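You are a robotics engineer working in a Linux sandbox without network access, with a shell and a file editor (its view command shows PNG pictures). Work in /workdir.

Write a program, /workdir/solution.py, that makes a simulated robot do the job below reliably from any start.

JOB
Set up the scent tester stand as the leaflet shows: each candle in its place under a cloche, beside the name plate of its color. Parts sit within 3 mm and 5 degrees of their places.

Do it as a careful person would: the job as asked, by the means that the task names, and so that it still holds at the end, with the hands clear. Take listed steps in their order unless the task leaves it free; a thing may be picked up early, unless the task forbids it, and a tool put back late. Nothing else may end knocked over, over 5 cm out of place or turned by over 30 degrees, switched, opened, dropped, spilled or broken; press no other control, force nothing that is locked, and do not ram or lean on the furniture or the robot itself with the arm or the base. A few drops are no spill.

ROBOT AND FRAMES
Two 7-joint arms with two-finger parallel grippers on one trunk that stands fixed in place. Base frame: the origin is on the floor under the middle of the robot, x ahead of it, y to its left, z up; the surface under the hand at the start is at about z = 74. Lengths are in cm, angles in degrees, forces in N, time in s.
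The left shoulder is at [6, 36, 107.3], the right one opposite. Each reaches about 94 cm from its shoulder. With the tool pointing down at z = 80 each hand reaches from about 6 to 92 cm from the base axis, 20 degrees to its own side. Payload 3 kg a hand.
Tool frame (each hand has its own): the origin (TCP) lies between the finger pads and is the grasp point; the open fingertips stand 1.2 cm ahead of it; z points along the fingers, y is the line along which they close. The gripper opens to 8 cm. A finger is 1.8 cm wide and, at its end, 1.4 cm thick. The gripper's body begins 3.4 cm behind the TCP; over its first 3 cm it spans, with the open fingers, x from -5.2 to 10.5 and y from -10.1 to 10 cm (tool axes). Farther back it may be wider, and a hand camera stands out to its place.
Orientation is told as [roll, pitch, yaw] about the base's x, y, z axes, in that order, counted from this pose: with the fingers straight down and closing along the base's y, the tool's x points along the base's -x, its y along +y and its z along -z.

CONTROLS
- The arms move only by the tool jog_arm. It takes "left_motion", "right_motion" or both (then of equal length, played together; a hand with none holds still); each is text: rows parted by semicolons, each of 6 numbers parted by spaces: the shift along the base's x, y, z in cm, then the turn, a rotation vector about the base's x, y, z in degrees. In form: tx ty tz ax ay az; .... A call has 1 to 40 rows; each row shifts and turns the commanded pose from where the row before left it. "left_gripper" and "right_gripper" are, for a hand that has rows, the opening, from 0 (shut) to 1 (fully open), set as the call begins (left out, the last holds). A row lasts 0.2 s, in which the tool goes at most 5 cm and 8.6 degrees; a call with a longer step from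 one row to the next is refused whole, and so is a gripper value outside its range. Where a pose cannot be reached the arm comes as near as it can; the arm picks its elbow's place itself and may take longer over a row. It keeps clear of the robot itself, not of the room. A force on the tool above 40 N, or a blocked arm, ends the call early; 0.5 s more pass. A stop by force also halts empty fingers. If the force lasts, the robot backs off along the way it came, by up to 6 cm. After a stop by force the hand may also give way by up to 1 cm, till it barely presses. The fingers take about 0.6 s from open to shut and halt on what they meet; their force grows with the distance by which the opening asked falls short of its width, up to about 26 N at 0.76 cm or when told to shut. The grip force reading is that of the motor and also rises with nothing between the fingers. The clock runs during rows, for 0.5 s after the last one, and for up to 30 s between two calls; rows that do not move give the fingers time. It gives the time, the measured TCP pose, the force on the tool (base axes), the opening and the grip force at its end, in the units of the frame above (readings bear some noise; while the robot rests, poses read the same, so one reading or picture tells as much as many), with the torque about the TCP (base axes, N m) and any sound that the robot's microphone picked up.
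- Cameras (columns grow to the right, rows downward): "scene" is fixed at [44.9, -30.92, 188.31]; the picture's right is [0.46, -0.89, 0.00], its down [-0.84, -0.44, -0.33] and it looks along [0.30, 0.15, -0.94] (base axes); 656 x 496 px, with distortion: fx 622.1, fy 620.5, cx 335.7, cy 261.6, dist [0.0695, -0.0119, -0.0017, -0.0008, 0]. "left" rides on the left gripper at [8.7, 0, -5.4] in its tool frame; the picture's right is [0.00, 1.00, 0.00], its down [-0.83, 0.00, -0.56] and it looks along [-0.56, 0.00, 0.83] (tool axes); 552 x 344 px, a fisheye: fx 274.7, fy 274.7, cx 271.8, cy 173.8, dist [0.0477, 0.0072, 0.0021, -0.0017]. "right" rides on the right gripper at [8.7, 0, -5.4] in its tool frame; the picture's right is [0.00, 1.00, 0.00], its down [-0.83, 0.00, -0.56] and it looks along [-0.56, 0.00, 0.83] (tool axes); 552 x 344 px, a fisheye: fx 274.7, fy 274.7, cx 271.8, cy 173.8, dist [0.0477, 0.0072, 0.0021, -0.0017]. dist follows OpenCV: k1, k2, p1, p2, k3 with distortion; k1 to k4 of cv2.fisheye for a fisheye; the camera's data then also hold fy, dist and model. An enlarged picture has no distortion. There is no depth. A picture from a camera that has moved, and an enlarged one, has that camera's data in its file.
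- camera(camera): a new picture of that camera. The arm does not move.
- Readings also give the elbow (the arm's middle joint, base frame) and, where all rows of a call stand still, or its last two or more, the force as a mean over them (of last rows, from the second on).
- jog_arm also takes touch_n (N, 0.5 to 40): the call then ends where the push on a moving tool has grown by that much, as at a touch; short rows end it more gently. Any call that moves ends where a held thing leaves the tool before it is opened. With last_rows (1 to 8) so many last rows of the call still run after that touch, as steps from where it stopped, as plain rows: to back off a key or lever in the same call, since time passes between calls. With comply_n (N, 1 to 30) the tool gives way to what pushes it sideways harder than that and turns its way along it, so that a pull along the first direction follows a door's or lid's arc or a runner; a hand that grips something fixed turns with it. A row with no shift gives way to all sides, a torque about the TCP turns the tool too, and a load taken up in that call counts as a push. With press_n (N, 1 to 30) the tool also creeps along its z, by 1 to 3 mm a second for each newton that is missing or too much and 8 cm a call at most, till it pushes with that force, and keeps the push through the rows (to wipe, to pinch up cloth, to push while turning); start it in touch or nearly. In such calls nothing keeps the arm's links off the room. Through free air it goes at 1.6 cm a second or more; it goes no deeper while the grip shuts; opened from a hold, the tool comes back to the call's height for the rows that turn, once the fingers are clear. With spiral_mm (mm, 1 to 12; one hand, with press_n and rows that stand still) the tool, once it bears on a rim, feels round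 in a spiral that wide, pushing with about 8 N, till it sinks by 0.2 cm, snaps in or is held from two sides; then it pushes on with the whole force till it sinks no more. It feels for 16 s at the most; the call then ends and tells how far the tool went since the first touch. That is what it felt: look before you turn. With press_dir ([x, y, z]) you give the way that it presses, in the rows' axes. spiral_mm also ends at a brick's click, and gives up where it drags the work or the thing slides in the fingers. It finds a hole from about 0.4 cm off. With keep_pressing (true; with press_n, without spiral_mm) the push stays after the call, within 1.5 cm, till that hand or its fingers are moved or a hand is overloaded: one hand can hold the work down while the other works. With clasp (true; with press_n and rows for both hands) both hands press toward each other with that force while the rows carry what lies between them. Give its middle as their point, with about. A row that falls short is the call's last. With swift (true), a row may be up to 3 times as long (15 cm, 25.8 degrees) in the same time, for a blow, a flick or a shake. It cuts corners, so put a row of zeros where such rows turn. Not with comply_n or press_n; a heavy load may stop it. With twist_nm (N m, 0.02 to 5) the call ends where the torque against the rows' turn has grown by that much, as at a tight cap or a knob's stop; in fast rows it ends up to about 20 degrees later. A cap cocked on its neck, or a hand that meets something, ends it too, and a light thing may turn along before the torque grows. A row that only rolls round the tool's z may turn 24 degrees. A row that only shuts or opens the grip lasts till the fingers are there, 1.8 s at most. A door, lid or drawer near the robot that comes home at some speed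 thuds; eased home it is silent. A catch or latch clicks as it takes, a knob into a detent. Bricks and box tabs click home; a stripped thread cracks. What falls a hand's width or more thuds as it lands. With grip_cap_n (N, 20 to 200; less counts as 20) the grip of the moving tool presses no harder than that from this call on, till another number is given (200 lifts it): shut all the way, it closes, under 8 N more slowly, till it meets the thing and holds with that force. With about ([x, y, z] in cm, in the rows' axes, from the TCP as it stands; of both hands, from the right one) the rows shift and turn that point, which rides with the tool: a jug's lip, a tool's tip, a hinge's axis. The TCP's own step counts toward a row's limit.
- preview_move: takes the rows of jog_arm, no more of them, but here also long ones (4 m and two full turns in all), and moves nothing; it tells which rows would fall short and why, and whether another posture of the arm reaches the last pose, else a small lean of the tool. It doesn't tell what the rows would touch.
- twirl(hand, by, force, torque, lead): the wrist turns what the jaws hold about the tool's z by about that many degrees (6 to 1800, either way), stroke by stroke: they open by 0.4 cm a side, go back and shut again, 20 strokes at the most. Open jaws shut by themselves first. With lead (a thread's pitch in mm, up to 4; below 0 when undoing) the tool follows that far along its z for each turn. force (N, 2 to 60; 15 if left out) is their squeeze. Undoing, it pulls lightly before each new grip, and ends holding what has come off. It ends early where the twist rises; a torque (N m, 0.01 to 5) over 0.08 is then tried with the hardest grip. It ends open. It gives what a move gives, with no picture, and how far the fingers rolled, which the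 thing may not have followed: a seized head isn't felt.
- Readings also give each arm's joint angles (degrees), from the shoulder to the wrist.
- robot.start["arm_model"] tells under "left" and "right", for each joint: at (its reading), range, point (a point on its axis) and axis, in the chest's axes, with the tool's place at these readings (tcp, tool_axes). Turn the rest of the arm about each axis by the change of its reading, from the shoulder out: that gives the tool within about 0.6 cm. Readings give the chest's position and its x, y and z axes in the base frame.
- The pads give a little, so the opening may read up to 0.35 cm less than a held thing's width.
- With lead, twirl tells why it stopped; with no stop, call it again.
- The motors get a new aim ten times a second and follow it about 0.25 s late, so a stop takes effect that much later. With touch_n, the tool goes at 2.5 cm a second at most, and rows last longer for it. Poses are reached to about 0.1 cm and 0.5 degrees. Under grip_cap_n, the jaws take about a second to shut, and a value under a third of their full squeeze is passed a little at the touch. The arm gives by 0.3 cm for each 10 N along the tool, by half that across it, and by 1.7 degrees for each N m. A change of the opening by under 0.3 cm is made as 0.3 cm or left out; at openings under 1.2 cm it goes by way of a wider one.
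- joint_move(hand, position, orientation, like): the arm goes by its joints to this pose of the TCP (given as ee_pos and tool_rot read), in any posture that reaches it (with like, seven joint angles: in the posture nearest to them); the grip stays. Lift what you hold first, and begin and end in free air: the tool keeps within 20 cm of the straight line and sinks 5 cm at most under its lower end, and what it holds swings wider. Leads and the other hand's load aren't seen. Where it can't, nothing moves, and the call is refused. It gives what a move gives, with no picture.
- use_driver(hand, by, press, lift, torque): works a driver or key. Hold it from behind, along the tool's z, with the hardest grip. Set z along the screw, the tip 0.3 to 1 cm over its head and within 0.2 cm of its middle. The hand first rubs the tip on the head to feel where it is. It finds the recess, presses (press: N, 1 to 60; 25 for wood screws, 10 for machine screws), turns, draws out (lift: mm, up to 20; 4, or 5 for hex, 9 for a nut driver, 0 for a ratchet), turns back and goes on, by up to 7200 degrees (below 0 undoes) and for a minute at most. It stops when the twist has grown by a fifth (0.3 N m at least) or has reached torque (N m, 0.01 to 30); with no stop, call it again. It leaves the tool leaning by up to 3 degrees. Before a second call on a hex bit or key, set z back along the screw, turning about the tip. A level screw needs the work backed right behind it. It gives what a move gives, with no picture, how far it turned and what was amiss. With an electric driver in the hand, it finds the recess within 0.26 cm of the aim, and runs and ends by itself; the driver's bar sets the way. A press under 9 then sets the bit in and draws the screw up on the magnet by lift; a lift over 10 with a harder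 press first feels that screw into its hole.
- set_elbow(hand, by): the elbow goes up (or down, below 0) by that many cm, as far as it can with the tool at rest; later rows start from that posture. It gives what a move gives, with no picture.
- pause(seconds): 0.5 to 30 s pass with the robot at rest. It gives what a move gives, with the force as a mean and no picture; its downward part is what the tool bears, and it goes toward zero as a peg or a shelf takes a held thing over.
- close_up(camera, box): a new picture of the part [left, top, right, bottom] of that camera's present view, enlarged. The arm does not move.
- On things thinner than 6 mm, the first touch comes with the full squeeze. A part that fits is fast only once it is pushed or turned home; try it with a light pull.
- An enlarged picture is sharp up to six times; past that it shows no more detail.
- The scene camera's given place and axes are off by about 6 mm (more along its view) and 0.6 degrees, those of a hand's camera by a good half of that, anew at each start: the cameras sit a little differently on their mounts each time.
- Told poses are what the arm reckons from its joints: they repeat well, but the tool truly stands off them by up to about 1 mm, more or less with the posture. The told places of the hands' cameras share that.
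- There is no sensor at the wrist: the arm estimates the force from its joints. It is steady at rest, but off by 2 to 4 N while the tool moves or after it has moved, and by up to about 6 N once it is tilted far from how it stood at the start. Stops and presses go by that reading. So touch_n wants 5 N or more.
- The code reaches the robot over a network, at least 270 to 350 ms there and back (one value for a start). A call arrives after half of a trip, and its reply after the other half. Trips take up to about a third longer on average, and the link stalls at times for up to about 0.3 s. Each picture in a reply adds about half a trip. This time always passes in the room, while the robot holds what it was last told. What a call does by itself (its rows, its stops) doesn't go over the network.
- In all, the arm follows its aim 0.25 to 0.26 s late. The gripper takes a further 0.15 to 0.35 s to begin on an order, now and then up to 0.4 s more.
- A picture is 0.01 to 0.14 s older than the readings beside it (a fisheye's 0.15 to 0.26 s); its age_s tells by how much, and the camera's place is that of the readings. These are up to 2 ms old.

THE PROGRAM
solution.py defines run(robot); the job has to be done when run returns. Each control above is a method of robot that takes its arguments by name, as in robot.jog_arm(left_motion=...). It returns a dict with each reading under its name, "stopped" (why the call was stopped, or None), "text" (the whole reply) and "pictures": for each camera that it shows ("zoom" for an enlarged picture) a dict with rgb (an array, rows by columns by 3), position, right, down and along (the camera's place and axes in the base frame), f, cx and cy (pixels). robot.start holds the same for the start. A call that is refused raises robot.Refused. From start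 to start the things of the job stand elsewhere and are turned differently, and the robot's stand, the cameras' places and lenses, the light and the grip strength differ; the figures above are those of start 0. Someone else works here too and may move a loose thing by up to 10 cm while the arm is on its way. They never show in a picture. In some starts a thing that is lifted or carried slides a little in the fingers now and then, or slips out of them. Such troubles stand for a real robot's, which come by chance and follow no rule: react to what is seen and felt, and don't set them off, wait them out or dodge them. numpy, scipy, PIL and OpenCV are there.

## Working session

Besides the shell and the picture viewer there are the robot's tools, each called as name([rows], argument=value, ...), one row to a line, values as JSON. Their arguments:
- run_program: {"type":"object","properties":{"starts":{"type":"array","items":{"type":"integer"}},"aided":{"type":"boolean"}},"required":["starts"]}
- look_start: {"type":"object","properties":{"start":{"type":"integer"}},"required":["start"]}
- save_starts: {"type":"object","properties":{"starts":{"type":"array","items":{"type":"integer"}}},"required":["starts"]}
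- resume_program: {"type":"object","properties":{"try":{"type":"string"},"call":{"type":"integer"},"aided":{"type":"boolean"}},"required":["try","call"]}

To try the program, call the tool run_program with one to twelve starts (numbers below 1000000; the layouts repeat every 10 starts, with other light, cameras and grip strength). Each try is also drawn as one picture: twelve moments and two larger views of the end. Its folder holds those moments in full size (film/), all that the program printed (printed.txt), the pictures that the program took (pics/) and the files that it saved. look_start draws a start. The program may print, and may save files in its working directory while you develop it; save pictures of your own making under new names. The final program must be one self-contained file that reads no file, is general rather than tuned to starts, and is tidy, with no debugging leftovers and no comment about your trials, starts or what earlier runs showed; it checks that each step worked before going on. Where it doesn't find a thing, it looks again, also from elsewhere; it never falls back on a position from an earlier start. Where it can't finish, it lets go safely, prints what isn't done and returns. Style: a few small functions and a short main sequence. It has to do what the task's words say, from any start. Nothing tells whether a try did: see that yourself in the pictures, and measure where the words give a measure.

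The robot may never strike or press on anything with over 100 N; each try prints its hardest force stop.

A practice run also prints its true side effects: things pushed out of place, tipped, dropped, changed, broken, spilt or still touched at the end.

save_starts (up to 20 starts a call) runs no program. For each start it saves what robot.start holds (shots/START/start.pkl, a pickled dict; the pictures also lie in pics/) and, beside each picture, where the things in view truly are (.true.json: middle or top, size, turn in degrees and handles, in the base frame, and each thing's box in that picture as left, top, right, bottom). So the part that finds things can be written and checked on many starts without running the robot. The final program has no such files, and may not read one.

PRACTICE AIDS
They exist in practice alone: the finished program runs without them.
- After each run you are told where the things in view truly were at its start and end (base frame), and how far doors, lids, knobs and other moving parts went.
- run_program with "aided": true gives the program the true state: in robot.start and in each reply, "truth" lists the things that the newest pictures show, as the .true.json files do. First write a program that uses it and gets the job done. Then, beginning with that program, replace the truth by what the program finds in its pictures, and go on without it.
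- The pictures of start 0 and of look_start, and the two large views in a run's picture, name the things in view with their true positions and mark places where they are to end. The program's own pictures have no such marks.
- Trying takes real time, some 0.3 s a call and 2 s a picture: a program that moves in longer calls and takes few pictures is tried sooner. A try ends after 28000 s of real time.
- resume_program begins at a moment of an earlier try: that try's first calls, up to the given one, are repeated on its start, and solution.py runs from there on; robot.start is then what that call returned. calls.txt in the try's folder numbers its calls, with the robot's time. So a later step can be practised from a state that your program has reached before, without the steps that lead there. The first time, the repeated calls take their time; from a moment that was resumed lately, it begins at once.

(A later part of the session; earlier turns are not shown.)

```bash
cd /workdir && cat src/g_job.py
```

```text
# ---------------------------------------------------------------- handling

ENTRY = {  # how far a part goes down once it has met its seat
    "side": 1.1, "tier": 1.4, "header": 3.1, "plate": 0.8, "candle": 0.6, "cloche": 2.5, "cup": 1.0}
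PUSH = {"side": 12, "tier": 12, "header": 12}  # force that ends a descent, if not the gentle one
GENTLE = 8


def near(part, goal, beside, off=0.3):
    """Whether all of a part's foot is no more than so far beside, and so far above or below, where it belongs."""
    foot = part.shape.pieces[part.shape.pieces[:, 0, 2] == 0, 0]
    miss = apply(part.T, foot) - apply(goal, foot)
    return norm(miss[:, :2]).max() < beside and np.abs(miss[:, 2]).max() < off


def holds(bench, plan, slack=0.4):
    """Whether the fingers squeeze something that is as wide as the plan says, or a little wider."""
    width = plan.hold.width
    return bench.squeezes(plan.hand) and max(width - 0.5, width / 3) < bench.gap(plan.hand) < width + slack


def check_held(bench, part, plan, supports=()):
    """Finds where the part now sits in the fingers."""
    pivot = 1 if supports and not part.round else 0.15  # the hand's own camera can hardly tell it
    spread = (CLAMPED if plan.hold.width < 1 else HELD) * [1, 1, 1, 1, pivot, 1]
    if not holds(bench, plan):
        raise Trouble(f"the {part.name} is not in the fingers")
    bench.measure(part, plan.hand, supports, spread, bench.tool(plan.hand))


def ease_out(bench, header, hand):
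    """Raises the pinched header's far end, then its near end. It rights itself in the pads as it leaves the rack."""
    def heave(*rows):
        poses = [bench.tool(hand)]
        for roll, up, out in rows:
            rolled = header.T @ about((13.5, 0, 1.1), "y", roll) @ inv(header.T) @ poses[-1]
            poses.append(shifted(rolled, header.T[:3, :3] @ [0, -out, up]))
        bench.follow(hand, poses[1:])

    slant, low = np.arccos(-bench.tool(hand)[2, 2]) - np.radians(3), bench.tool(hand)[2, 3]
    for _ in range(4):  # the gap is narrower than this while the header leans on the rack's rim, where it would jam
        if bench.gap(hand) < 0.57 / np.cos(slant) + 1.55 * np.tan(slant):
            heave((0, 0, -0.12))
    heave(*[(1.8, 0, 0)] * 5, *[(0, 0.4, 0)] * 2)
    for _ in range(4):  # the arm gives a little, and the header has room to lean only once it is half out
        if bench.tool(hand)[2, 3] < low + 0.5:
            heave((1.5, 0.35, 0))
    heave(*[(0.7, 0.1, 0.25)] * 3)
    for _ in range(3):
        if bench.gap(hand) > 0.8:
            heave(*[(2, 0.2, 0)] * 2)


def find_droop(bench, header, hand):
    """Finds, with the other hand's help, how far the header has turned between the pads."""
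    tool = bench.tool(hand)
    bench.travel(OTHER[hand], bench.viewpoint(OTHER[hand], header, header.T, [tool]), gap=8)
    guesses = [(tool @ pose(axes=rot("y", angle)) @ inv(tool) @ header.T, 1, CLAMPED, tool) for angle in range(-28, 15, 6)]
    bench.likeliest(header, [bench.look(each) for each in HANDS], guesses)
    bench.go_home(OTHER[hand])


def confirm(bench, part, view):
    """Makes sure that a part and its neighbours still stand where they did."""
    before = part.T
    if bench.refit(part, [view]) < SEEN or not near(part, before, 1):
        bench.put(part, before)
        raise Trouble(f"the {part.name} is not where it was")
    bench.review([view], part)
    if bench.lost:
        raise Trouble(f"the {bench.lost[0].name} is not where it was")


def pick(bench, part, plan, goal):
    """Looks at a part that is bound for a pose, takes it and lifts it."""
    hand = plan.hand
    confirm(bench, part, bench.visit(hand, above(part.T @ plan.start @ plan.grip, 12), gap=plan.gap,
                                     grip_cap_n=30 if part.kind in ("side", "tier") else 20))
    T, part.route = part.T @ plan.start @ plan.grip, [part.T, goal @ plan.end]
    touch = {} if plan.hold is PINCH else {"touch_n": GENTLE}
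    there = (bench.glide(hand, above(T, 3.5), pace=1.5)
             and bench.glide(hand, above(T, -0.2 if lies(part.T) else 0), pace=0.4, **touch))
    if not there and norm(between(bench.tool(hand), T)[:3]) > 0.4:
        raise Trouble(f"the fingers met something at the {part.name}")
    bench.shut(hand)
    if not holds(bench, plan, slack=plan.gap):
        raise Trouble(f"the fingers missed the {part.name}")
    if plan.hold is PINCH:
        ease_out(bench, part, hand)
    bench.glide(hand, above(bench.tool(hand), 4), pace=0.7)
    part.T = bench.tool(hand) @ inv(plan.grip)
    bench.load = (part, plan, part.route[plan.hold is PINCH])
    if plan.hold is PINCH and holds(bench, plan):
        find_droop(bench, part, hand)
    check_held(bench, part, plan)


@contextmanager
def riding(bench, part, hand):
    """Gives the tool's pose on a held part, and takes the part to have gone along with whatever the hand does."""
    grip = inv(part.T) @ bench.tool(hand)
    try:
        yield grip
    finally:
        part.T = bench.tool(hand) @ inv(grip)


def carry(bench, part, hand, goal, far=False, **options):
    """Moves a hand so that its part comes to a pose."""
    with riding(bench, part, hand) as grip:
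        if far:
            bench.travel(hand, drawn_in(hand, goal @ grip), part)
        else:
            bench.glide(hand, goal @ grip, **options)


def release(bench, plan):
    bench.set_gap(plan.hand, max(plan.gap - plan.hold.snug, bench.gap(plan.hand) + 0.35))
    bench.load, tool = None, bench.tool(plan.hand)
    clear = above(tool, 3) if tool[2, 2] < -0.6 else tool @ pose(-4 * UP)
    bench.glide(plan.hand, clear, above(clear, 7), pace=1)


def set_down(bench, part, plan, place):
    """Stands the held part at a place; one that is held by its end comes down on its other end first."""
    hand, goal = plan.hand, place @ about((13.5, 0, 0), "y", -3 * (plan.hold is PINCH))
    carry(bench, part, hand, above(goal, 5), far=True)
    check_held(bench, part, plan)
    carry(bench, part, hand, above(goal, 1.5), pace=1)
    carry(bench, part, hand, above(goal, -0.6), pace=0.15, touch_n=GENTLE)
    release(bench, plan)
    part.T = place


def roomiest(bench, part, plan, seat):
    """The turn at which the fingers, as they really hold a round part, have most room at its seat."""
    off_centre = between(plan.grip, inv(part.T) @ bench.tool(plan.hand))[:3] * [1, 1, 0]
    options = [plan.end @ flat(0, 0, 0, yaw) for yaw in (0, -3, 3, -6, 6, -9, 9)]
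    return easiest(plan.hand, seat, options, shifted(plan.grip, off_centre), plan.gap, Solids(bench.around(part)))[0]


def lower(bench, part, plan, seat, supports):
    """Lines the held part up just over its seat by both cameras, and lowers it. Tells whether it is home."""
    hand, entry = plan.hand, ENTRY[part.kind]

    def goal(height=0.0):
        return above(seat() @ plan.end, height)

    def home():
        return near(part, goal(), 0.2 if part.clear else 0.45, min(0.3 + entry / 10, 0.45))

    for _ in range(3):
        carry(bench, part, hand, goal(entry + 0.5), pace=0.5, touch_n=GENTLE)
        check_held(bench, part, plan, supports)
        if near(part, goal(entry + 0.5), 0.2, 0.35):
            break
    carry(bench, part, hand, goal(entry + 0.3), pace=0.2)
    carry(bench, part, hand, goal(-0.15 if part.clear else -0.3), pace=0.2, touch_n=PUSH.get(part.kind, GENTLE))
    check_held(bench, part, plan, supports)
    if not part.clear and not home() and near(part, goal(), 0.45, entry + 0.15):  # it bears on its seat's rim
        with riding(bench, part, hand):
            bench.follow(hand, [bench.tool(hand)] * 2, press_n=10, spiral_mm=3.5, press_dir=[0, 0, -1])
        check_held(bench, part, plan, supports)
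    return home()


def insert(bench, part, plan, seat, supports):
    """Brings the held part over its seat while the other hand watches, and lets go once it is home."""
    hand, entry, goal = plan.hand, ENTRY[part.kind], seat() @ plan.end
    carry(bench, part, hand, above(goal, entry + 2.5), far=True)
    tool = goal @ inv(part.T) @ bench.tool(hand)
    tools = [tool, bench.tool(hand), above(tool, 10)]
    bench.travel(OTHER[hand], bench.viewpoint(OTHER[hand], part, above(goal, entry / 2), tools), gap=8)
    for _ in range(4):
        check_held(bench, part, plan, supports)
        if part.round:
            plan = plan._replace(end=roomiest(bench, part, plan, seat()))
        if lower(bench, part, plan, seat, supports):
            break
        carry(bench, part, hand, above(part.T, entry + 0.5), pace=0.5)
    else:
        bench.lost.append(bench.stand[0])
        raise Trouble(f"the {part.name} does not go home")
    release(bench, plan)
    part.T = seat()
    bench.measure(part, hand, supports, SEATED.get(part.kind, PLACED))
    if not near(part, seat(), 0.25 if part.clear else 0.3):
        raise Trouble(f"the {part.name} does not sit right")


def let_go(bench):
    """Stands what a hand still holds at a safe place, and takes both hands out of the way."""
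    if bench.load and holds(bench, bench.load[1]):
        part, plan, place = bench.load
        carry(bench, part, plan.hand, above(part.T, 4), pace=1)
        bench.go_home(OTHER[plan.hand])
        try:
            set_down(bench, part, plan, place)
        except Trouble:
            bench.glide(plan.hand, above(bench.tool(plan.hand), -6), pace=0.3, touch_n=GENTLE)
    bench.load = None
    for hand in HANDS:
        if bench.gap(hand) < 7.5 and bench.squeezes(hand):
            bench.set_gap(hand, bench.gap(hand) + 0.8)
    bench.go_home(*sorted(HANDS, key=lambda hand: -bench.tool(hand)[2, 3]))


def persist(bench, part, step):
    """Repeats a step till it says that it is done; after trouble the part is looked for anew."""
    for _ in range(7):
        try:
            if bench.lost:
                let_go(bench)
            for other in list(dict.fromkeys(bench.lost)):
                bench.find_again(other)
            bench.lost = []
            if step():
                return
        except Trouble as trouble:
            print(f"Trying again: {trouble}.")
            bench.lost.append(part)
    raise Stuck(f"the {part.name} could not be moved")


def push(bench, part, hand, start, end):
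    """Pushes a fallen part along what it lies on, with shut fingers."""
    confirm(bench, part, bench.visit(hand, above(start, 12), gap=0))
    if bench.glide(hand, above(start, 3), pace=1.5):
        bench.glide(hand, above(start, -0.1), pace=0.2, touch_n=GENTLE)
    if bench.tool(hand)[2, 3] < start[2, 3] + 0.5:
        bench.glide(hand, shifted(bench.tool(hand), between(start, end)[:3] + 0.1 * UP), pace=0.4, touch_n=15)
        part.T = shifted(part.T, between(start, bench.tool(hand))[:3] * [0.9, 0.9, 0])
    bench.glide(hand, above(bench.tool(hand), 6), pace=1)
    if Solids(bench.stand).distance(start[:3, 3]) < 6:
        bench.lost.append(bench.stand[0])  # it is light enough to have gone along


def ways_to_take(bench, part):
    """The ways to take a part. While there is none, the loose things that crowd it, or a hand at it, are moved."""
    ways = takes(part, part.T, bench.around(part))
    if ways:
        return ways
    loose = [other for other in bench.parts if other.round and other is not part and other not in bench.stand]
    hands = [bench.part(plan.hand, above(part.T @ plan.start @ plan.grip, -depth))
             for plan in takes(part, part.T, bench.around(part, *loose))[:1] for depth in (0, 4, 8)]
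    room = {other: Solids([part, *hands[:1]]).distance(other.points()).min() for other in loose}
    for other in sorted(loose, key=room.get):
        if not ways and room[other] < 3 and takes(other, other.T, bench.around(other)):
            put_aside(bench, other, keep_off=hands)
            ways = takes(part, part.T, bench.around(part))
    return ways


def put_aside(bench, part, places=(), keep_off=(), then=None):
    """Moves a part to one of some places or to a free one; if asked, to one from where it can go on to a pose."""
    def step():
        ways = ways_to_take(bench, part)
        for place in [*places, *free_places(bench, part, resting(part.kind, part.T), keep_off)]:
            plan = plan_move(bench, part, ways, place)
            if plan and (then is None or plan_move(bench, part, takes(part, place, bench.around(part)), then)):
                pick(bench, part, plan, place)
                set_down(bench, part, plan, place @ plan.end)
                if lies(part.route[0]):
                    bench.lost.append(part)  # it settles as it is let go
                return True
        shove = lies(part.T) and plan_push(bench, part)
        if shove:
            push(bench, part, *shove)
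        raise Trouble(f"there was no room to take the {part.name}")
    persist(bench, part, step)


def install(bench, part, seat, supports):
    """Puts a part in its seat, which is a function of the supports as they stand."""
    def step():
        if not part.round and any(near(part, seat() @ turn, 0.3) for turn in turns(part)):
            return True
        if upended(part.kind, part.T):
            return put_aside(bench, part)
        if lies(part.T):
            places = free_places(bench, part, np.eye(4))[:5]
            return put_aside(bench, part, places, then=places[0])
        plan = plan_move(bench, part, ways_to_take(bench, part), seat())
        if plan is None:
            return put_aside(bench, part, then=seat())
        pick(bench, part, plan, seat())
        insert(bench, part, plan, seat, supports)
        return True
    persist(bench, part, step)
    bench.stand.append(part)
    part.seat, part.supports = seat, supports
    if part.kind == "plate":
        part.T, part.care = seat(), 3  # its slot tells its place better than pictures do
    return part


def faults(bench, parts):
    """Looks at some placed parts, and gives those that are gone or out of place, and the plates that lean."""
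    shares = bench.look_over(parts)
    amiss = [part for part in parts if shares[part] < GONE or not near(part, part.seat(), 0.35, 0.5)]
    plates = [part for part in parts if part.kind == "plate" and part not in amiss]
    return amiss, [plate for plate in plates if abs(plate.T[:3, 2] @ plate.seat()[:3, 1]) > np.radians(3.7)]


def nudge(bench, hand, start, end):
    bench.visit(hand, above(start, 10), gap=0)
    if bench.glide(hand, above(start, 2), pace=1.5) and bench.glide(hand, start, pace=0.3, touch_n=GENTLE):
        bench.glide(hand, end, end, start, pace=0.15)
    bench.glide(hand, above(bench.tool(hand), 8), pace=1)


def inspect(bench, *kinds):
    """Puts right the placed parts of some kinds that have been disturbed since. Gives those that still are."""
    parts = [part for part in bench.stand if part.kind in kinds]
    for rounds_left in (2, 1, 0):
        amiss, leaning = faults(bench, parts)
        if not (rounds_left and amiss + leaning):
            return amiss + leaning
        for way in filter(None, (plan_nudge(bench, plate, plate.seat()) for plate in leaning)):
            nudge(bench, *way)
        for part in amiss:
            bench.stand.remove(part)
            bench.lost.append(part)
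            install(bench, part, part.seat, part.supports)


def slide_base(bench, base):
    """Clears the way and draws the base, by its round well, square to the robot and near enough for both arms."""
    def sweep(y):
        near, square = flat(66.8, y, bench.table, yaw_of(base.T)), flat(66.8, y, bench.table, -90)
        return [moved(A, between(A, B) * share) for A, B in ((base.T, near), (near, square))
                for share in np.linspace(0, 1, int(norm(between(A, B)) / 0.8) + 2)[1:]]

    def in_way(poses):
        swept = Solids([Part("base", T) for T in poses])
        return [p for p in bench.around(base)[1:] if swept.distance(p.points()).min() < (1 if p.round else 0.4)]

    def step():
        poses = min((sweep(base.T[1, 3] + dy) for dy in (0, -1, 1, -2, 2, -3)),
                    key=lambda poses: sum(1 if p.round else 99 for p in in_way(poses)))
        for part in in_way(poses):
            put_aside(bench, part, keep_off=[Part("base", T) for T in [base.T, *poses[::4], poses[-1]]])
        solids, passed = Solids(bench.around(base)), (base.T, poses[len(poses) // 2], poses[-1])
        hooks = [(hand, aimed(WELL + [0, 0, 1.8], yaw)) for hand in HANDS for yaw in range(0, 360, 30)]
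        hand, hook = min(hooks, key=lambda h: sum(strain(h[0], T @ h[1], 1, solids) for T in passed))
        confirm(bench, base, bench.visit(hand, above(base.T @ hook, 15), gap=0, grip_cap_n=200))
        T = base.T @ hook
        if not (bench.glide(hand, above(T, 3)) and bench.glide(hand, T, pace=0.2, touch_n=GENTLE)):
            raise Trouble("the fingers missed the base's well")
        bench.set_gap(hand, 2)
        bench.follow(hand, [T @ hook for T in sweep(poses[-1][1, 3])])
        base.T = bench.tool(hand) @ inv(hook)
        base.T = flat(*base.T[:2, 3], bench.table, yaw_of(base.T))
        bench.set_gap(hand, 0)
        bench.glide(hand, above(bench.tool(hand), 4), pace=1)
        if bench.refit(base, [bench.visit(hand, viewing(base.T[:3, 3], 0, 0, 30), gap=8)], reach=2) < SEEN:
            raise Trouble("the base did not follow")
        return near(base, poses[-1], 1)
    persist(bench, base, step)


# ---------------------------------------------------------------- the job


def on(support, place):
    return lambda: support.T @ pose(place)


def across(sides, place):
    """A seat that spans the same place on the left and on the right side."""
    def seat():
        left, right = (apply(side.T, place) for side in sides)
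        return flat(*(left + right) / 2, np.degrees(np.arctan2(*(right - left)[1::-1])))
    return seat


def bring_forward(bench, base):
    """Moves the loose things that would be hard to get at once the frame stands."""
    frame = [Part("side", base.T @ pose(GROOVE * [x, 1, 1])) for x in (-1, 1)]
    frame.append(Part("header", base.T @ pose(GROOVE * [0, 1, 1] + NOTCH)))

    def handy(part, T):
        return any(plan.cost < 3 for plan in takes(part, T, frame + bench.around(part)[:1]))

    for part in [part for part in bench.parts if part.round and not handy(part, part.T)]:
        places = (T for T in free_places(bench, part, np.eye(4)) if T[0, 3] < 72 and handy(part, T))
        put_aside(bench, part, list(islice(places, 3)))


def assemble(bench):
    bench.survey()
    base, header = bench.stand[0], bench.kit("header")[0]
    slide_base(bench, base)
    put_aside(bench, header, [base.T @ pose(LEDGE)])  # once the sides stand, the arm can't get at the header's rack
    bring_forward(bench, base)
    sides = [install(bench, side, on(base, GROOVE * [x, 1, 1]), [base])
             for x, side in zip((-1, 1), sorted(bench.kit("side"), key=lambda part: -part.T[1, 3]))]
    low, high = (install(bench, tier, across(sides, step), [base, *sides])
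                 for tier, step in zip(bench.kit("tier"), STEPS))
    install(bench, header, across(sides, NOTCH), [high, *sides])
    places = {"green": (low, 1), "purple": (low, -1), "pink": (high, 1), "yellow": (high, -1)}
    for kind, place in (("plate", SLOT), ("candle", DISH)):
        for colour, (tier, x) in places.items():
            install(bench, bench.kit(kind, colour)[0], on(tier, place * [x, 1, 1]), [base, tier])
    inspect(bench, "plate", "candle")
    for tier, x in places.values():
        cloche = min(bench.kit("cloche"), key=lambda part: norm(part.T[:3, 3] - base.T[:3, 3]))
        install(bench, cloche, on(tier, (DISH[0] * x, 0, 1.2)), [base, tier])
    install(bench, bench.kit("cup")[0], on(base, WELL), [base, low])
    disturbed = inspect(bench, "plate", "cloche")
    if disturbed:
        raise Stuck(f"the {' and the '.join(part.name for part in disturbed)} could not be set right")


def run(robot):
    bench = Bench(robot)
    try:
        assemble(bench)
        print("The stand is set up.")
    except (Trouble, Stuck, robot.Refused) as trouble:
        left = [part.name for part in bench.parts if part not in bench.stand and "rack" not in part.kind]
        print(f"The stand is not finished, as {trouble}." + f" Still to be placed: {', '.join(left)}." * bool(left))
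    with suppress(Trouble, robot.Refused):
        let_go(bench)
```

```bash
cd /workdir && cat src/e_bench.py src/f_plan.py
```

```text
# ---------------------------------------------------------------- knowing what stands where

HOME = {"left": aimed((56, 55, 108)), "right": aimed((56, -66, 108))}
STATIONS = {"left": (44, 24, 4, -15), "right": (-14, -33, -52, -71)}
OTHER = {"left": "right", "right": "left"}
COLOURS = ("green", "purple", "pink", "yellow")
HEADROOM = 22.5  # the height over the table at which a hand passes everything

# How far a pose may be off: shifts along and turns about x, y and z.
LOOSE = np.array([0.5, 0.5, 0.03, 0.1, 0.1, 3])
FLAT = np.array([0.5, 0.5, 0.2, 0, 0, 1])
RACKED = np.array([0.4, 0.4, 0.015, 0.05, 0.05, 3])
HELD = np.array([0.4, 0.1, 0.4, 1.2, 4, 1])  # in the tool's axes
CLAMPED = np.array([0.4, 0.05, 0.4, 0.2, 4, 0.25])  # the same, for a board that is held by its faces
ASKEW = np.array([0.5, 0.5, 0.4, 4, 4, 6])
FALLEN = np.array([0.5, 0.5, 0.1, 2, 2, 8])
PLACED = np.array([0.2, 0.2, 0.2, 1, 1, 1])
SEATED = {"plate": np.array([0.1, 0.05, 0.12, 4, 3, 0.5]), "cloche": LOOSE}
STAND = np.array([0.15, 0.15, 0.08, 0, 0, 0.3])
PLAY = np.array([0.03, 0.03, 0.02, 0.15, 0.15, 0.1])
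MOUNT = np.array([0.3, 0.3, 0.4, 0.4, 0.4, 0.4])
SLOP = np.array([0.06, 0.06, 0.06, 0.06, 0.06, 0.06])
GONE, SEEN, SURE = 0.25, 0.35, 0.55  # shares of a part's edges that are found in pictures


class Trouble(Exception):
    """A step went wrong, and may be tried again."""


class Stuck(Exception):
    """The job can't go on."""


def viewing(target, yaw, pitch, distance):
    """The tool pose whose camera looks at a point."""
    T = aimed(target, yaw, pitch)
    return shifted(T, -T[:3, :3] @ (distance * GAZE + CAMERA))


def nearest(views, part):
    return sorted(views, key=lambda view: norm(view.T[:3, 3] - part.T[:3, 3]))[:6]


class Bench(Arms):
    def __init__(self, robot):
        super().__init__(robot)
        self.table = 74.0
        self.parts = []  # all that has been found
        self.stand = []  # the base and the parts in place on it
        self.lost = []  # the parts that have to be looked for again
        self.load = None  # the part that a hand holds, the plan for it, and where to stand it in case of trouble

    def around(self, *without):
        return [Part("table", pose(self.table * UP))] + [part for part in self.parts if part not in without]

    def way(self, hand, T):
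        """Stops on an empty hand's way to a pose: up, across above everything, and down."""
        ends, points = (self.tool(hand), T), gripper(8.0)[1][:, :3]
        lowest = [min(apply(P, points)[:, 2].min(), P[2, 3] - 2) for P in ends]
        return [*(above(P, max(self.table + HEADROOM - z, 0)) for P, z in zip(ends, lowest)), T]

    def low_way(self, hand, T, load):
        """Legs of a way to a pose, straight or round a corner, that keeps a load as low as there is room for."""
        here, solids = self.tool(hand), Solids(self.around(load))
        points = apply(inv(here), load.points())

        def clear(P):
            return min(solids.room(arm_balls(hand, P, 8)).min(), solids.distance(apply(P, points)).min()) > 2

        def raised(poses):
            z = [P[2, 3] + next((h for h in range(0, 22, 2) if clear(drawn_in(hand, above(P, h)))), 22) for P in poses]
            z = np.minimum(np.maximum.accumulate(z), np.maximum.accumulate(z[::-1])[::-1])  # no dips
            steps = np.abs(np.subtract.outer(*[np.arange(len(z))] * 2))
            z = (z - 2 * np.maximum(steps - 1, 0)).max(1)  # and gentle slopes
            return [above(P, height - P[2, 3]) for P, height in zip(poses, z)]

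        middle = blend(here, T, [0.5])[0]
        corner = np.array([T[0, 3], here[1, 3], min(here[2, 3], T[2, 3])]) - middle[:3, 3]
        ways = [raised([here, *spaced([here, shifted(middle, corner * share), T], 1.5)]) for share in (0, 0.5, 1)]
        poses = min(ways, key=lambda poses: sum((P[2, 3] - self.table) ** 2 for P in poses) / len(poses) ** 0.7)
        return [poses[0], poses, T]

    def travel(self, hand, T, load=None, **options):
        """Takes a hand to a pose; an empty one sees to its elbow first, and again if it swings out on the way."""
        for _ in range(2):
            if load is None and self.askew(hand):
                self.unwind(hand)
            stops, pace = (self.way(hand, T), 4.5) if load is None else (self.low_way(hand, T, load), 2.5)
            there = self.glide(hand, *stops, pace=pace, **options)
            if load is not None or self.readings["stopped"] or not self.askew(hand):
                break
        if not there and not self.readings["stopped"]:
            there = self.glide(hand, T) or norm(between(self.tool(hand), T)[:3]) < 2
        if not there:
            raise Trouble(f"the {hand} hand was stopped on its way")

    def askew(self, hand):
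        return abs(self.readings[f"{hand}_joint angles"][2]) > 50

    def unwind(self, hand):
        """Gives an arm, well away from the work, the posture that it began in."""
        self.glide(hand, *self.way(hand, HOME[hand]))
        self.readings = self.robot.joint_move(hand=hand, position=HOME[hand][:3, 3].tolist(), orientation=[0, 0, 0],
                                              like=list(self.robot.start[f"{hand}_joint angles"]))

    def go_home(self, *hands):
        """Takes hands out of the way, one after the other. One that the other arm is in the way of waits its turn."""
        for hand in hands:
            if norm(between(self.tool(hand), HOME[hand])) > 2:
                try:
                    self.travel(hand, HOME[hand])
                except Trouble:
                    if self.load:
                        raise
                    self.travel(OTHER[hand], HOME[OTHER[hand]])
                    self.travel(hand, HOME[hand])

    def visit(self, hand, T, **options):
        self.go_home(OTHER[hand])
        self.travel(hand, drawn_in(hand, T), **options)
        return self.look(hand)

    def overview(self, near=None):
        """Pictures from a row of places over the table, or from those near a point."""
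        return [self.visit(hand, aimed((58, y, 106)), gap=8) for hand in HANDS for y in STATIONS[hand]
                if near is None or abs(y - near[1]) < 30]

    def circle(self, hand, target):
        """Pictures of a point from several sides."""
        turn = 1 if hand == "right" else -1
        return [self.visit(hand, self.way(hand, viewing(target, yaw * turn, pitch, 32))[1], gap=8)
                for yaw, pitch in ((-25, -15), (25, -25), (80, -10), (30, 18))]

    def look_round(self, target, solids):
        """Pictures of a point from above and from four sides, each as slanting as there is reach and room for."""
        hands, stops = HANDS if target[1] > 0 else HANDS[::-1], []
        for yaw, most in ((0, -20), (-100, 20), (-35, 20), (35, 20), (100, 20)):
            ways = ((hand, self.way(hand, viewing(target, yaw, pitch, distance))[1:])
                    for pitch in range(most, -30, -8) for distance in (28, 34) for hand in hands)
            stops += islice(((hand, T) for hand, (over, T) in ways if reaches(hand, T) and all(
                solids.room(arm_balls(hand, P, 8)).min() > 2.5 for P in blend(over, T, (0.3, 0.6, 1)))), 1)
        return [self.visit(hand, T, gap=8) for hand, T in sorted(stops, key=lambda stop: stop[0])]

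    def refit(self, part, views, spread=None, pivot=None, reach=1.2):
        """Fits a part that stands by itself, and gives the share of its edges that is seen."""
        views = nearest(views, part)
        cameras, movers = [view.T for view in views], self.stand if part in self.stand[:1] else [part]
        if spread is None:
            spread = FALLEN if lies(part.T) else RACKED if part.kind in FOOT else LOOSE
        pivot = pose(part.T[:3, 3]) if pivot is None else pivot
        freedoms = [(movers, spread, pivot)] + [([view], SLOP) for view in views]
        share = fit(freedoms, [part], views, self.around(part), reach)[part]
        for view, T in zip(views, cameras):
            view.T = T
        return share

    def put(self, part, T):
        """Takes a part to be at a pose; the base takes along what is on it."""
        for rider in self.stand[1:] if part in self.stand[:1] else ():
            rider.T = T @ inv(part.T) @ rider.T
        part.T = T

    def likeliest(self, part, views, guesses):
        """Fits a part from guesses, each a pose, a weight and maybe a freedom, and keeps the best. Gives its share."""
        best, others = (0, 0, part.T), self.around(part)
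        for T, weight, *freedom in guesses:
            self.put(part, T)
            share = self.refit(part, views, *freedom)
            if share > SEEN:
                weight *= self.credible(part, nearest(views, part), others)
            if share > SEEN and share * weight > best[0]:
                best = (share * weight, share, part.T)
        self.put(part, best[2])
        return best[1]

    def credible(self, part, views, others):
        """How far to trust a fit: an empty slot has edges much like a plate's, and any clutter like a cloche's."""
        if part.kind == "plate":
            return Paint(part.colour, views, others, self.table).scores(part.T[None])[0] - 0.05
        if part.kind == "cloche":
            solids, core = Solids(others), apply(part.T, np.outer((0, 3) if lies(part.T) else [3], UP))
            return np.mean(solids.distance(part.points()) < -0.35) < 0.03 and solids.distance(core).min() > 0.8
        return 1

    def find(self, part, views, near=None):
        """Searches the views for a part, upright or, if it was lifted, fallen over. Gives the share that is seen."""
        others, hits = self.around(*self.stand if part in self.stand else [part]), []
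        tops = [p for p in others if p.kind in ("base", "tier", "plate rack") and near is not None]
        levels = {self.table} | {round(p.T[2, 3] + 2 * p.shape.solids[0, 5], 1) for p in tops}
        upright = Part(part.kind, pose(FOOT.get(part.kind, 0) * UP), part.colour)
        for level in levels:
            if level == self.table or part.round:
                hits += search(upright, views, level, [p for p in others if part.round or "rack" not in p.kind], near)
            if part.route and part.kind in LYING:
                hits += search(Part(part.kind, LYING[part.kind], part.colour), views, level, others, near)
        if part.route and part.kind == "plate":
            places = GRID[::2, ::2][region(near)[::2, ::2], None] + np.outer(self.table + np.arange(0.3, 14), UP)
            tumbled = Paint(part.colour, views, [p for p in others if not p.clear], self.table).tumbled(places)
            hits = [(T, 1) for T, _ in hits] + [(T, 0.85, ASKEW) for T in tumbled]
        return self.likeliest(part, views, hits)

    def find_again(self, part):
        """Looks for a part where it stood or was bound, then round there, then from farther off, then everywhere."""
        near, solids = part.T[:3, 3] * [1, 1, 0] + self.table * UP, Solids(self.around(part))
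        views = self.look_round(near + 3 * UP, solids)
        rests = [T for T in (part.T, *part.route) if solids.distance(part.points(T)).min() < 0.4]
        guesses = [(T, 1) for T in rests] + [(T, 0.85, ASKEW) for T in rests if part.route]
        attempts = (lambda: self.likeliest(part, views, guesses), lambda: self.find(part, views, near),
                    lambda: self.find(part, views + self.overview(near), near),
                    lambda: self.find(part, self.overview()))
        best, least = (0, part.T), 0.6 if part.kind == "header" else SEEN  # a fallen header half fits an upright one
        for attempt in attempts:
            if best[0] < max(SURE, least):
                best = max(best, (attempt(), part.T), key=lambda found: found[0])
        if best[0] < least:
            raise Stuck(f"the {part.name} is not to be seen in a state in which it can be taken")
        self.put(part, best[1])
        self.review(views, part)

    def in_plain_sight(self, part, view):
        points, eye = part.points(), view.T[:3, 3]
        shown = in_sight(view, points)[1] & ~Solids(self.around(part)).hide(eye, points + 0.05 * UP)
        return norm(eye - part.T[:3, 3]) < 38 and shown.mean() > 0.8

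    def review(self, views, *without):
        """Notes the loose parts that should be in plain sight in the views, and are not."""
        for part in self.around(*self.stand, *without):
            if part.round or part.kind == "tier":
                plain, T = [view for view in views if self.in_plain_sight(part, view)], part.T
                if plain and self.refit(part, plain) < GONE:
                    self.lost.append(part)
                part.T = T

    def add(self, part, views):
        """Finds a part for the first time; if need be with more pictures, which are added to the views."""
        for hand, y in (("right", -45), ("left", 20), ("right", -15), (None, None)):
            if self.find(part, views):
                self.parts.append(part)
                return part
            if hand:
                views += self.circle(hand, np.array([72, y, self.table + 4]))
        raise Stuck(f"no {part.name} is to be seen")

    def calibrate(self, base, views):
        """Learns from pictures of the base how the cameras sit on the hands, and how high the table is."""
        for hand in HANDS[::-1]:
            views += self.circle(hand, base.T[:3, 3])
        mine = [[view for view in views if view.hand == hand] for hand in HANDS]
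        fit([([base], FLAT)] + [(group, MOUNT) for group in mine], [base], views, reach=1.5)
        self.mount = {hand: inv(group[0].told) @ group[0].T for hand, group in zip(HANDS, mine)}
        self.table = base.T[2, 3]

    def survey(self):
        """Finds the whole kit, and the racks that hold some of it."""
        views = self.overview()
        self.stand = [self.add(Part("base"), views)]
        self.calibrate(self.stand[0], views)
        for kind, colour in [("tier", None)] * 2 + list(product(["candle"], COLOURS)):
            self.add(Part(kind, colour=colour), views)
        for kind, colours in (("header", [None]), ("side", [None] * 2), ("plate", COLOURS)):
            racked = [self.add(Part(kind, colour=colour), views) for colour in colours]
            middle = np.mean([part.T for part in racked], 0)
            self.parts.append(Part(f"{kind} rack", flat(*middle[:2, 3], self.table, yaw_of(middle))))
            for part in racked:
                self.refit(part, views)
        for kind in ["cup"] + ["cloche"] * 4:
            self.add(Part(kind), views)

    def kit(self, kind, colour=None):
        return [part for part in self.parts if (part.kind, part.colour) == (kind, colour) and part not in self.stand]

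    def viewpoint(self, hand, part, place, tools):
        """Where a hand best sees what the other can't of a part at a place. The other is to take these poses."""
        worker = np.concatenate([arm_balls(OTHER[hand], T, 8) for T in tools])
        worker = worker[worker[:, 3] > 0.5][::2]
        there, solids = Part(part.kind, place), Solids(self.around())
        screens = Solids(self.around(part) + [self.part(OTHER[hand], tools[0])] + [there] * (not part.clear))
        known, options = np.eye(3) + insight(self.lens_at(OTHER[hand], tools[0]), there, screens) / 2, []
        for yaw, pitch, distance in product(range(-120, 121, 20), (10, 25, 40), (25, 33)):
            T = viewing(there.points().mean(0), yaw, pitch, distance)
            if reaches(hand, T):
                firmness = np.linalg.eigvalsh(known + insight(self.lens_at(hand, T), there, screens))
                options.append((np.log(firmness) @ [1, 0.3, 0] - distance / 50, T))
        for _, T in sorted(options, key=lambda option: -option[0]):
            stops = self.way(hand, T)
            passed = [arm_balls(hand, P, 8) for P in [T, *blend(*stops[:2], (1, 0.75, 0.5, 0.25))]]
            if all(solids.room(balls).min() > 2.5 and apart(balls[::2], worker) > 3 for balls in passed):
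                return T
        raise Trouble(f"the {hand} hand has no view of the {part.name}")

    def measure(self, part, hand, supports, spread, *pivot):
        """Fits a part at a hand, and with the other hand's help the parts of the stand that are to bear it."""
        views, freedoms, before = [self.look(hand)], [], part.T
        if supports:
            surroundings = np.concatenate([part.points() + 4 * step for step in np.r_[np.eye(3), -np.eye(3)]])
            views.append(self.look(OTHER[hand], surroundings))
            freedoms += [(self.stand, STAND, self.stand[0].T)] + [([view], SLOP) for view in views]
            freedoms += [([support], PLAY) for support in supports if support.kind != "base"]
        fitted, others = [part, *supports], self.around(part, *supports)
        for widen in (1, 3):
            part.T = before
            shares = fit([([part], spread * widen, *pivot), *freedoms], fitted, views, others, 1 + widen / 2)
            if shares[part] > SEEN:
                break
        else:
            part.T = before
            raise Trouble(f"the {part.name} is not at the {hand} hand")
        if supports and max(shares[support] for support in supports) < GONE:
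            self.lost.append(self.stand[0])
            raise Trouble("the stand is not where it was")
        return shares

    def look_over(self, parts):
        """Fits the frame, and then some parts in place on it, to pictures from both sides. Gives their shares."""
        base, frame = self.stand[0], [part for part in self.stand if part.kind in ("base", "side", "tier")]
        points, views = np.concatenate([part.points() for part in parts]), []
        for hand, yaw in zip(HANDS, (-60, 60)):
            self.visit(hand, viewing(points.mean(0), yaw, 15, 30), gap=8)
            views.append(self.look(hand, points))
        freedoms = [(self.stand, STAND, base.T)] + [([view], SLOP) for view in views]
        fit(freedoms + [([part], PLAY) for part in frame[1:]], frame, views, self.around(*frame), 1.5)
        shares = {}
        for part in parts:
            part.T, spread = part.seat(), SEATED["plate"] if part.kind == "plate" else PLACED
            shares |= fit([([part], spread)], [part], views, [p for p in self.around(part) if not p.clear], 0.8)
        return shares


# ---------------------------------------------------------------- choosing grips and places

# A hold: the tool's yaw on the part, the width between the pads, their x and y, and the height of the fingertips;
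# what it costs, the pitches that the tool may have, and by how much less the fingers open to let go than to take.
Hold = namedtuple("Hold", "yaw width x y tips cost pitches snug",
                  defaults=(0, (0, 10, -10, 18, -18, 25, -25, 30, 35), 0))


def plate_holds(width):
    """Holds on a plate that stands on an edge of some width: by its faces, or by its two upright edges."""
    by_faces = [Hold(yaw, 0.3, 0, 0, tips, 1 + tips ** 2 / 2) for yaw in (0, 180) for tips in (1.1, 1.8, 2.4, 3)]
    return by_faces + [Hold(90, width, 0, 0, tips, 1 + tips ** 2 / 2, snug=0.55) for tips in (1.1, 1.8, 2.4, 3, 3.4)]


HOLDS = {
    "side": [Hold(90, 0.9, 0, y, 7, (1.7 - y) / 2) for y in (1.7, 0.3)],
    "tier": [Hold(0, 5.8, x, 0, 0.25, abs(x) / 5) for x in (0, -2, 2, -4, 4)],
    "header": [Hold(yaw, 0.6, 0, 0, tips, tips) for yaw in (0, 180) for tips in (1, 2.4)],
    "plate": plate_holds(4.4), "plate on its head": plate_holds(4.4), "plate on its side": plate_holds(4),
    "candle": [Hold(0, 3.8, -0.25, 0, 0.7), Hold(0, 3.8, -0.25, 0, 1.2, 1.5)],
    "cloche": [Hold(0, 1.54, 0, 0, 4.9)],
    "cup": [Hold(0, 3.6, 0, 0, 1.2)],
    # The first, slanting holds on a lying plate can stand it up; the others can only move and turn it.
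    "lying plate": [Hold(90, 4.4, 0, y, 0.08, y, [-45, -49]) for y in (0, 1)] + [
        Hold(yaw, 4.4 if yaw % 180 else 4, x, y, 0.08, abs(x + y)) for yaw in (0, 90, 180, 270) for off in (0, -1, 1, -2, 2)
        for x, y in [(0, off) if yaw % 180 else (off, 0)]],
    "lying candle": [Hold(yaw, 3.8, 0, 0, 0.6) for yaw in (90, 270)],
    "lying cloche": [Hold(yaw, 4.82, 0, -0.5, 1.35, pitches=(0, 18, -18, 32, -35, -57)) for yaw in (90, 270)],
}
PINCH = Hold(0, 0.6, 12.2, 0, 2.1, pitches=[0])  # on the near end of a header that is too far off for upright fingers
Plan = namedtuple("Plan", "cost hand hold gap grip start end")  # start and end are turns of the part, in its own axes


def turns(part):
    """The turns that leave a part looking the same."""
    return [flat(0, 0, 0, yaw) for yaw in range(0, 360, 15 if part.round else 180 if part.kind == "tier" else 360)]


def leans():
    """The header as it will lie between leaning pads, which press it a little to the back wall of its rack."""
    return [pose((0, 0.15, 0)) @ about((0, 0, 3.15), "x", angle) for angle in range(12, 30)]


def tilts(part):
    """A round part on the edge of its foot, from where it falls upright."""
    return [turn @ about((0, part.shape.solids[0, 3], 0), "x", -24) for turn in turns(part)]


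def topples(part):
    """An upended plate at a slant, from where it falls flat."""
    rest = resting(part.kind, part.T)
    return [inv(rest) @ about((0, 0, 0), "x", angle) @ rest for angle in (-12, 12)]


def rolls():
    """A plate that is in its slot with one corner raised, which makes room for a finger beside the next plate."""
    return [pose((0.05 * x, 0, 0)) @ about((2.2 * x, 0, 0), "y", 7 * x) for x in (-1, 1)]


def fingers_at(x, y, tips, yaw, pitch):
    """The tool pose whose fingertips come down to some height."""
    return aimed((x, y, tips + 1.2 * np.cos(np.radians(pitch)) + 0.9 * abs(np.sin(np.radians(pitch)))), yaw, pitch)


def strain(hand, T, gap, solids):
    """What it costs to bring a hand down to a pose and up again; inf if it can't be done."""
    if not reaches(hand, T, 0.1):
        return np.inf
    room = np.inf
    for height in (0, 1.5, 4, 8, 12):
        room = np.minimum(room, solids.room(arm_balls(hand, drawn_in(hand, above(T, height)), gap)))
        if room.min() < 0.04:
            return np.inf
    return solids.care @ np.maximum(1 - room, 0) ** 2 + wrist_turn(hand, T) / 300 + (not reaches(hand, T, 0.35))


def easiest(hand, T, options, grip, gap, solids):
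    """Of some turns of a part at a pose, the one at which a grip costs least, and that cost."""
    costs = [strain(hand, T @ turn @ grip, gap, solids) + 30 * (1 - turn[2, 2]) + 4 * turn[2, 3] for turn in options]
    return options[np.argmin(costs)], min(costs)


def takes(part, start, others):
    """The ways to take a part that stands at a pose among others, the easiest first."""
    far = part.kind == "header" and start[0, 3] > 88
    solids, found = Solids([*others, Part(part.kind, start)]), []
    holds, rest = [PINCH] if far else HOLDS[posture(part.kind, start)], resting(part.kind, start)
    for hand, (hold, pitch) in product(HANDS, [(hold, pitch) for hold in holds for pitch in hold.pitches]):
        grip = inv(rest) @ fingers_at(hold.x, hold.y, hold.tips, hold.yaw, pitch)
        gap = max(hold.width + 0.8, 2.5 if far else 2)
        turn, cost = easiest(hand, start, leans() if far else turns(part), grip, gap, solids)
        if cost < np.inf:
            found.append(Plan(cost + hold.cost + abs(pitch) / 15, hand, hold, gap, grip, turn, None))
    return sorted(found, key=lambda plan: plan.cost)


def plan_move(bench, part, ways, end):
    """Of some ways to take a part, the easiest to bring it to a pose with, or None."""
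    best, options = None, turns(part)
    if part.round and lies(part.T) and not lies(end):
        options = tilts(part)
    elif upended(part.kind, end):
        options = topples(part)
    elif part.kind == "plate" and end[2, 3] > bench.table + 4.4:
        options += rolls()
    for plan in ways:
        if best is None or plan.cost < best.cost:
            gap = plan.gap - plan.hold.snug
            turn, cost = easiest(plan.hand, end, options, plan.grip, gap, Solids(bench.around(part)))
            if plan.cost + cost < (best.cost if best else np.inf):
                best = plan._replace(cost=plan.cost + cost, end=turn)
    return best


def cheapest(options):
    """What follows the lowest cost in some options; nothing if none can be done."""
    return min((option for option in options if option[0] < np.inf), key=lambda option: option[0], default=[])[1:]


def plan_push(bench, part):
    """The hand, and its first and last pose, that push a fallen part toward where there is more room; or nothing."""
    others, things, points, options = Solids(bench.around(part)), Solids(bench.around(part)[1:]), part.points(), []
    solids, middle = Solids(bench.around(part) + [part]), points.mean(0)
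    for angle, length, offset in product(yaw_of(part.T) + np.arange(0, 360, 30), (4, 9), (0, -1.5, 1.5)):
        way, aside = rot("z", angle).T[:2]
        swept = points + np.linspace(0.5 * way, length * way, 10)[:, None] + 0.5 * UP
        if others.distance(swept).min() < 0.1 or swept[..., 0].min() < 58:
            continue
        gain = min(things.distance(middle + length * way + 5 * UP)[0], 12) - swept[-1, 0, 0] / 4 - abs(offset)
        rear = min(points[np.abs((points - middle) @ aside - offset) < 1], key=lambda point: point @ way)
        spot = (middle + offset * aside + ((rear - middle) @ way) * way)[:2]
        tips = max(points[:, 2].min(), rear[2] - 0.5) if part.kind == "plate" else points[:, 2].min()
        for hand, turn, pitch, back in product(HANDS, range(0, 360, 90), (0, 15, -15, 30, -30, -45), (1.2, 2)):
            T = fingers_at(*spot - back * way[:2], tips, angle + turn, pitch)
            if T[:3, 2] @ way < 0.1 and strain(hand, above(T, 0.3), 0, solids) < np.inf:
                end = shifted(T, (length + back - 1) * way)
                cost = sum(strain(hand, above(P, 0.3), 0, others) for P in blend(T, end, (0, 0.5, 1)))
                options.append((cost + abs(pitch) / 30 - back - gain, hand, T, end))
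    return cheapest(options)


def plan_nudge(bench, plate, seat):
    """The hand, and its first and last pose, that bring a plate that leans in its slot upright; or nothing."""
    way, options = -np.sign(plate.T[:3, 2] @ seat[:3, 1]) * seat[:3, 1], []
    for hand, yaw, pitch, tips in product(HANDS, (90, 270), (0, 10, -10, 18, -18, 25, -25), (3.2, 3.5)):
        T = seat @ fingers_at(0, 0, tips, yaw, pitch)
        rim = apply(T, list(product((-0.9, 0.9), [0], np.linspace(-1, 1.2, 23)))) - seat[:3, 3]
        end = shifted(T, -((rim[rim[:, 2] < 4] @ way).max() + 0.15) * way)
        start = shifted(end, -1.1 * way)
        cost = sum(strain(hand, P, 0, Solids(bench.around(plate))) for P in (start, end))
        options.append((cost + strain(hand, start, 0, Solids([plate])) + 3 * tips, hand, start, end))
    return cheapest(options)


def free_places(bench, part, rest, keep_off=()):
    """Poses on the table with room all round for a part that rests in some way, the nearest first."""
    middle, solids = bench.stand[0].T[1, 3], Solids([*bench.around(part)[1:], *keep_off])
    places, yaws = [], [-90] if part.kind in LYING and not lies(rest) else [0, 180, -90]
    for x, y, yaw in product(range(59, 80, 3), np.arange(-58, 56, 2) + middle, yaws):
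        T = flat(x, y, bench.table, yaw) @ rest
        points = part.points(T)[::3]
        room = solids.distance(points).min()
        if room > 2 and points[:, 0].min() > 56 and np.abs(points[:, 1] - middle).max() < 62:
            places.append((norm(T[:2, 3] - part.T[:2, 3]) - 10 * min(room, 6), T))
    return [T for _, T in sorted(places, key=lambda place: place[0])][::4]
```

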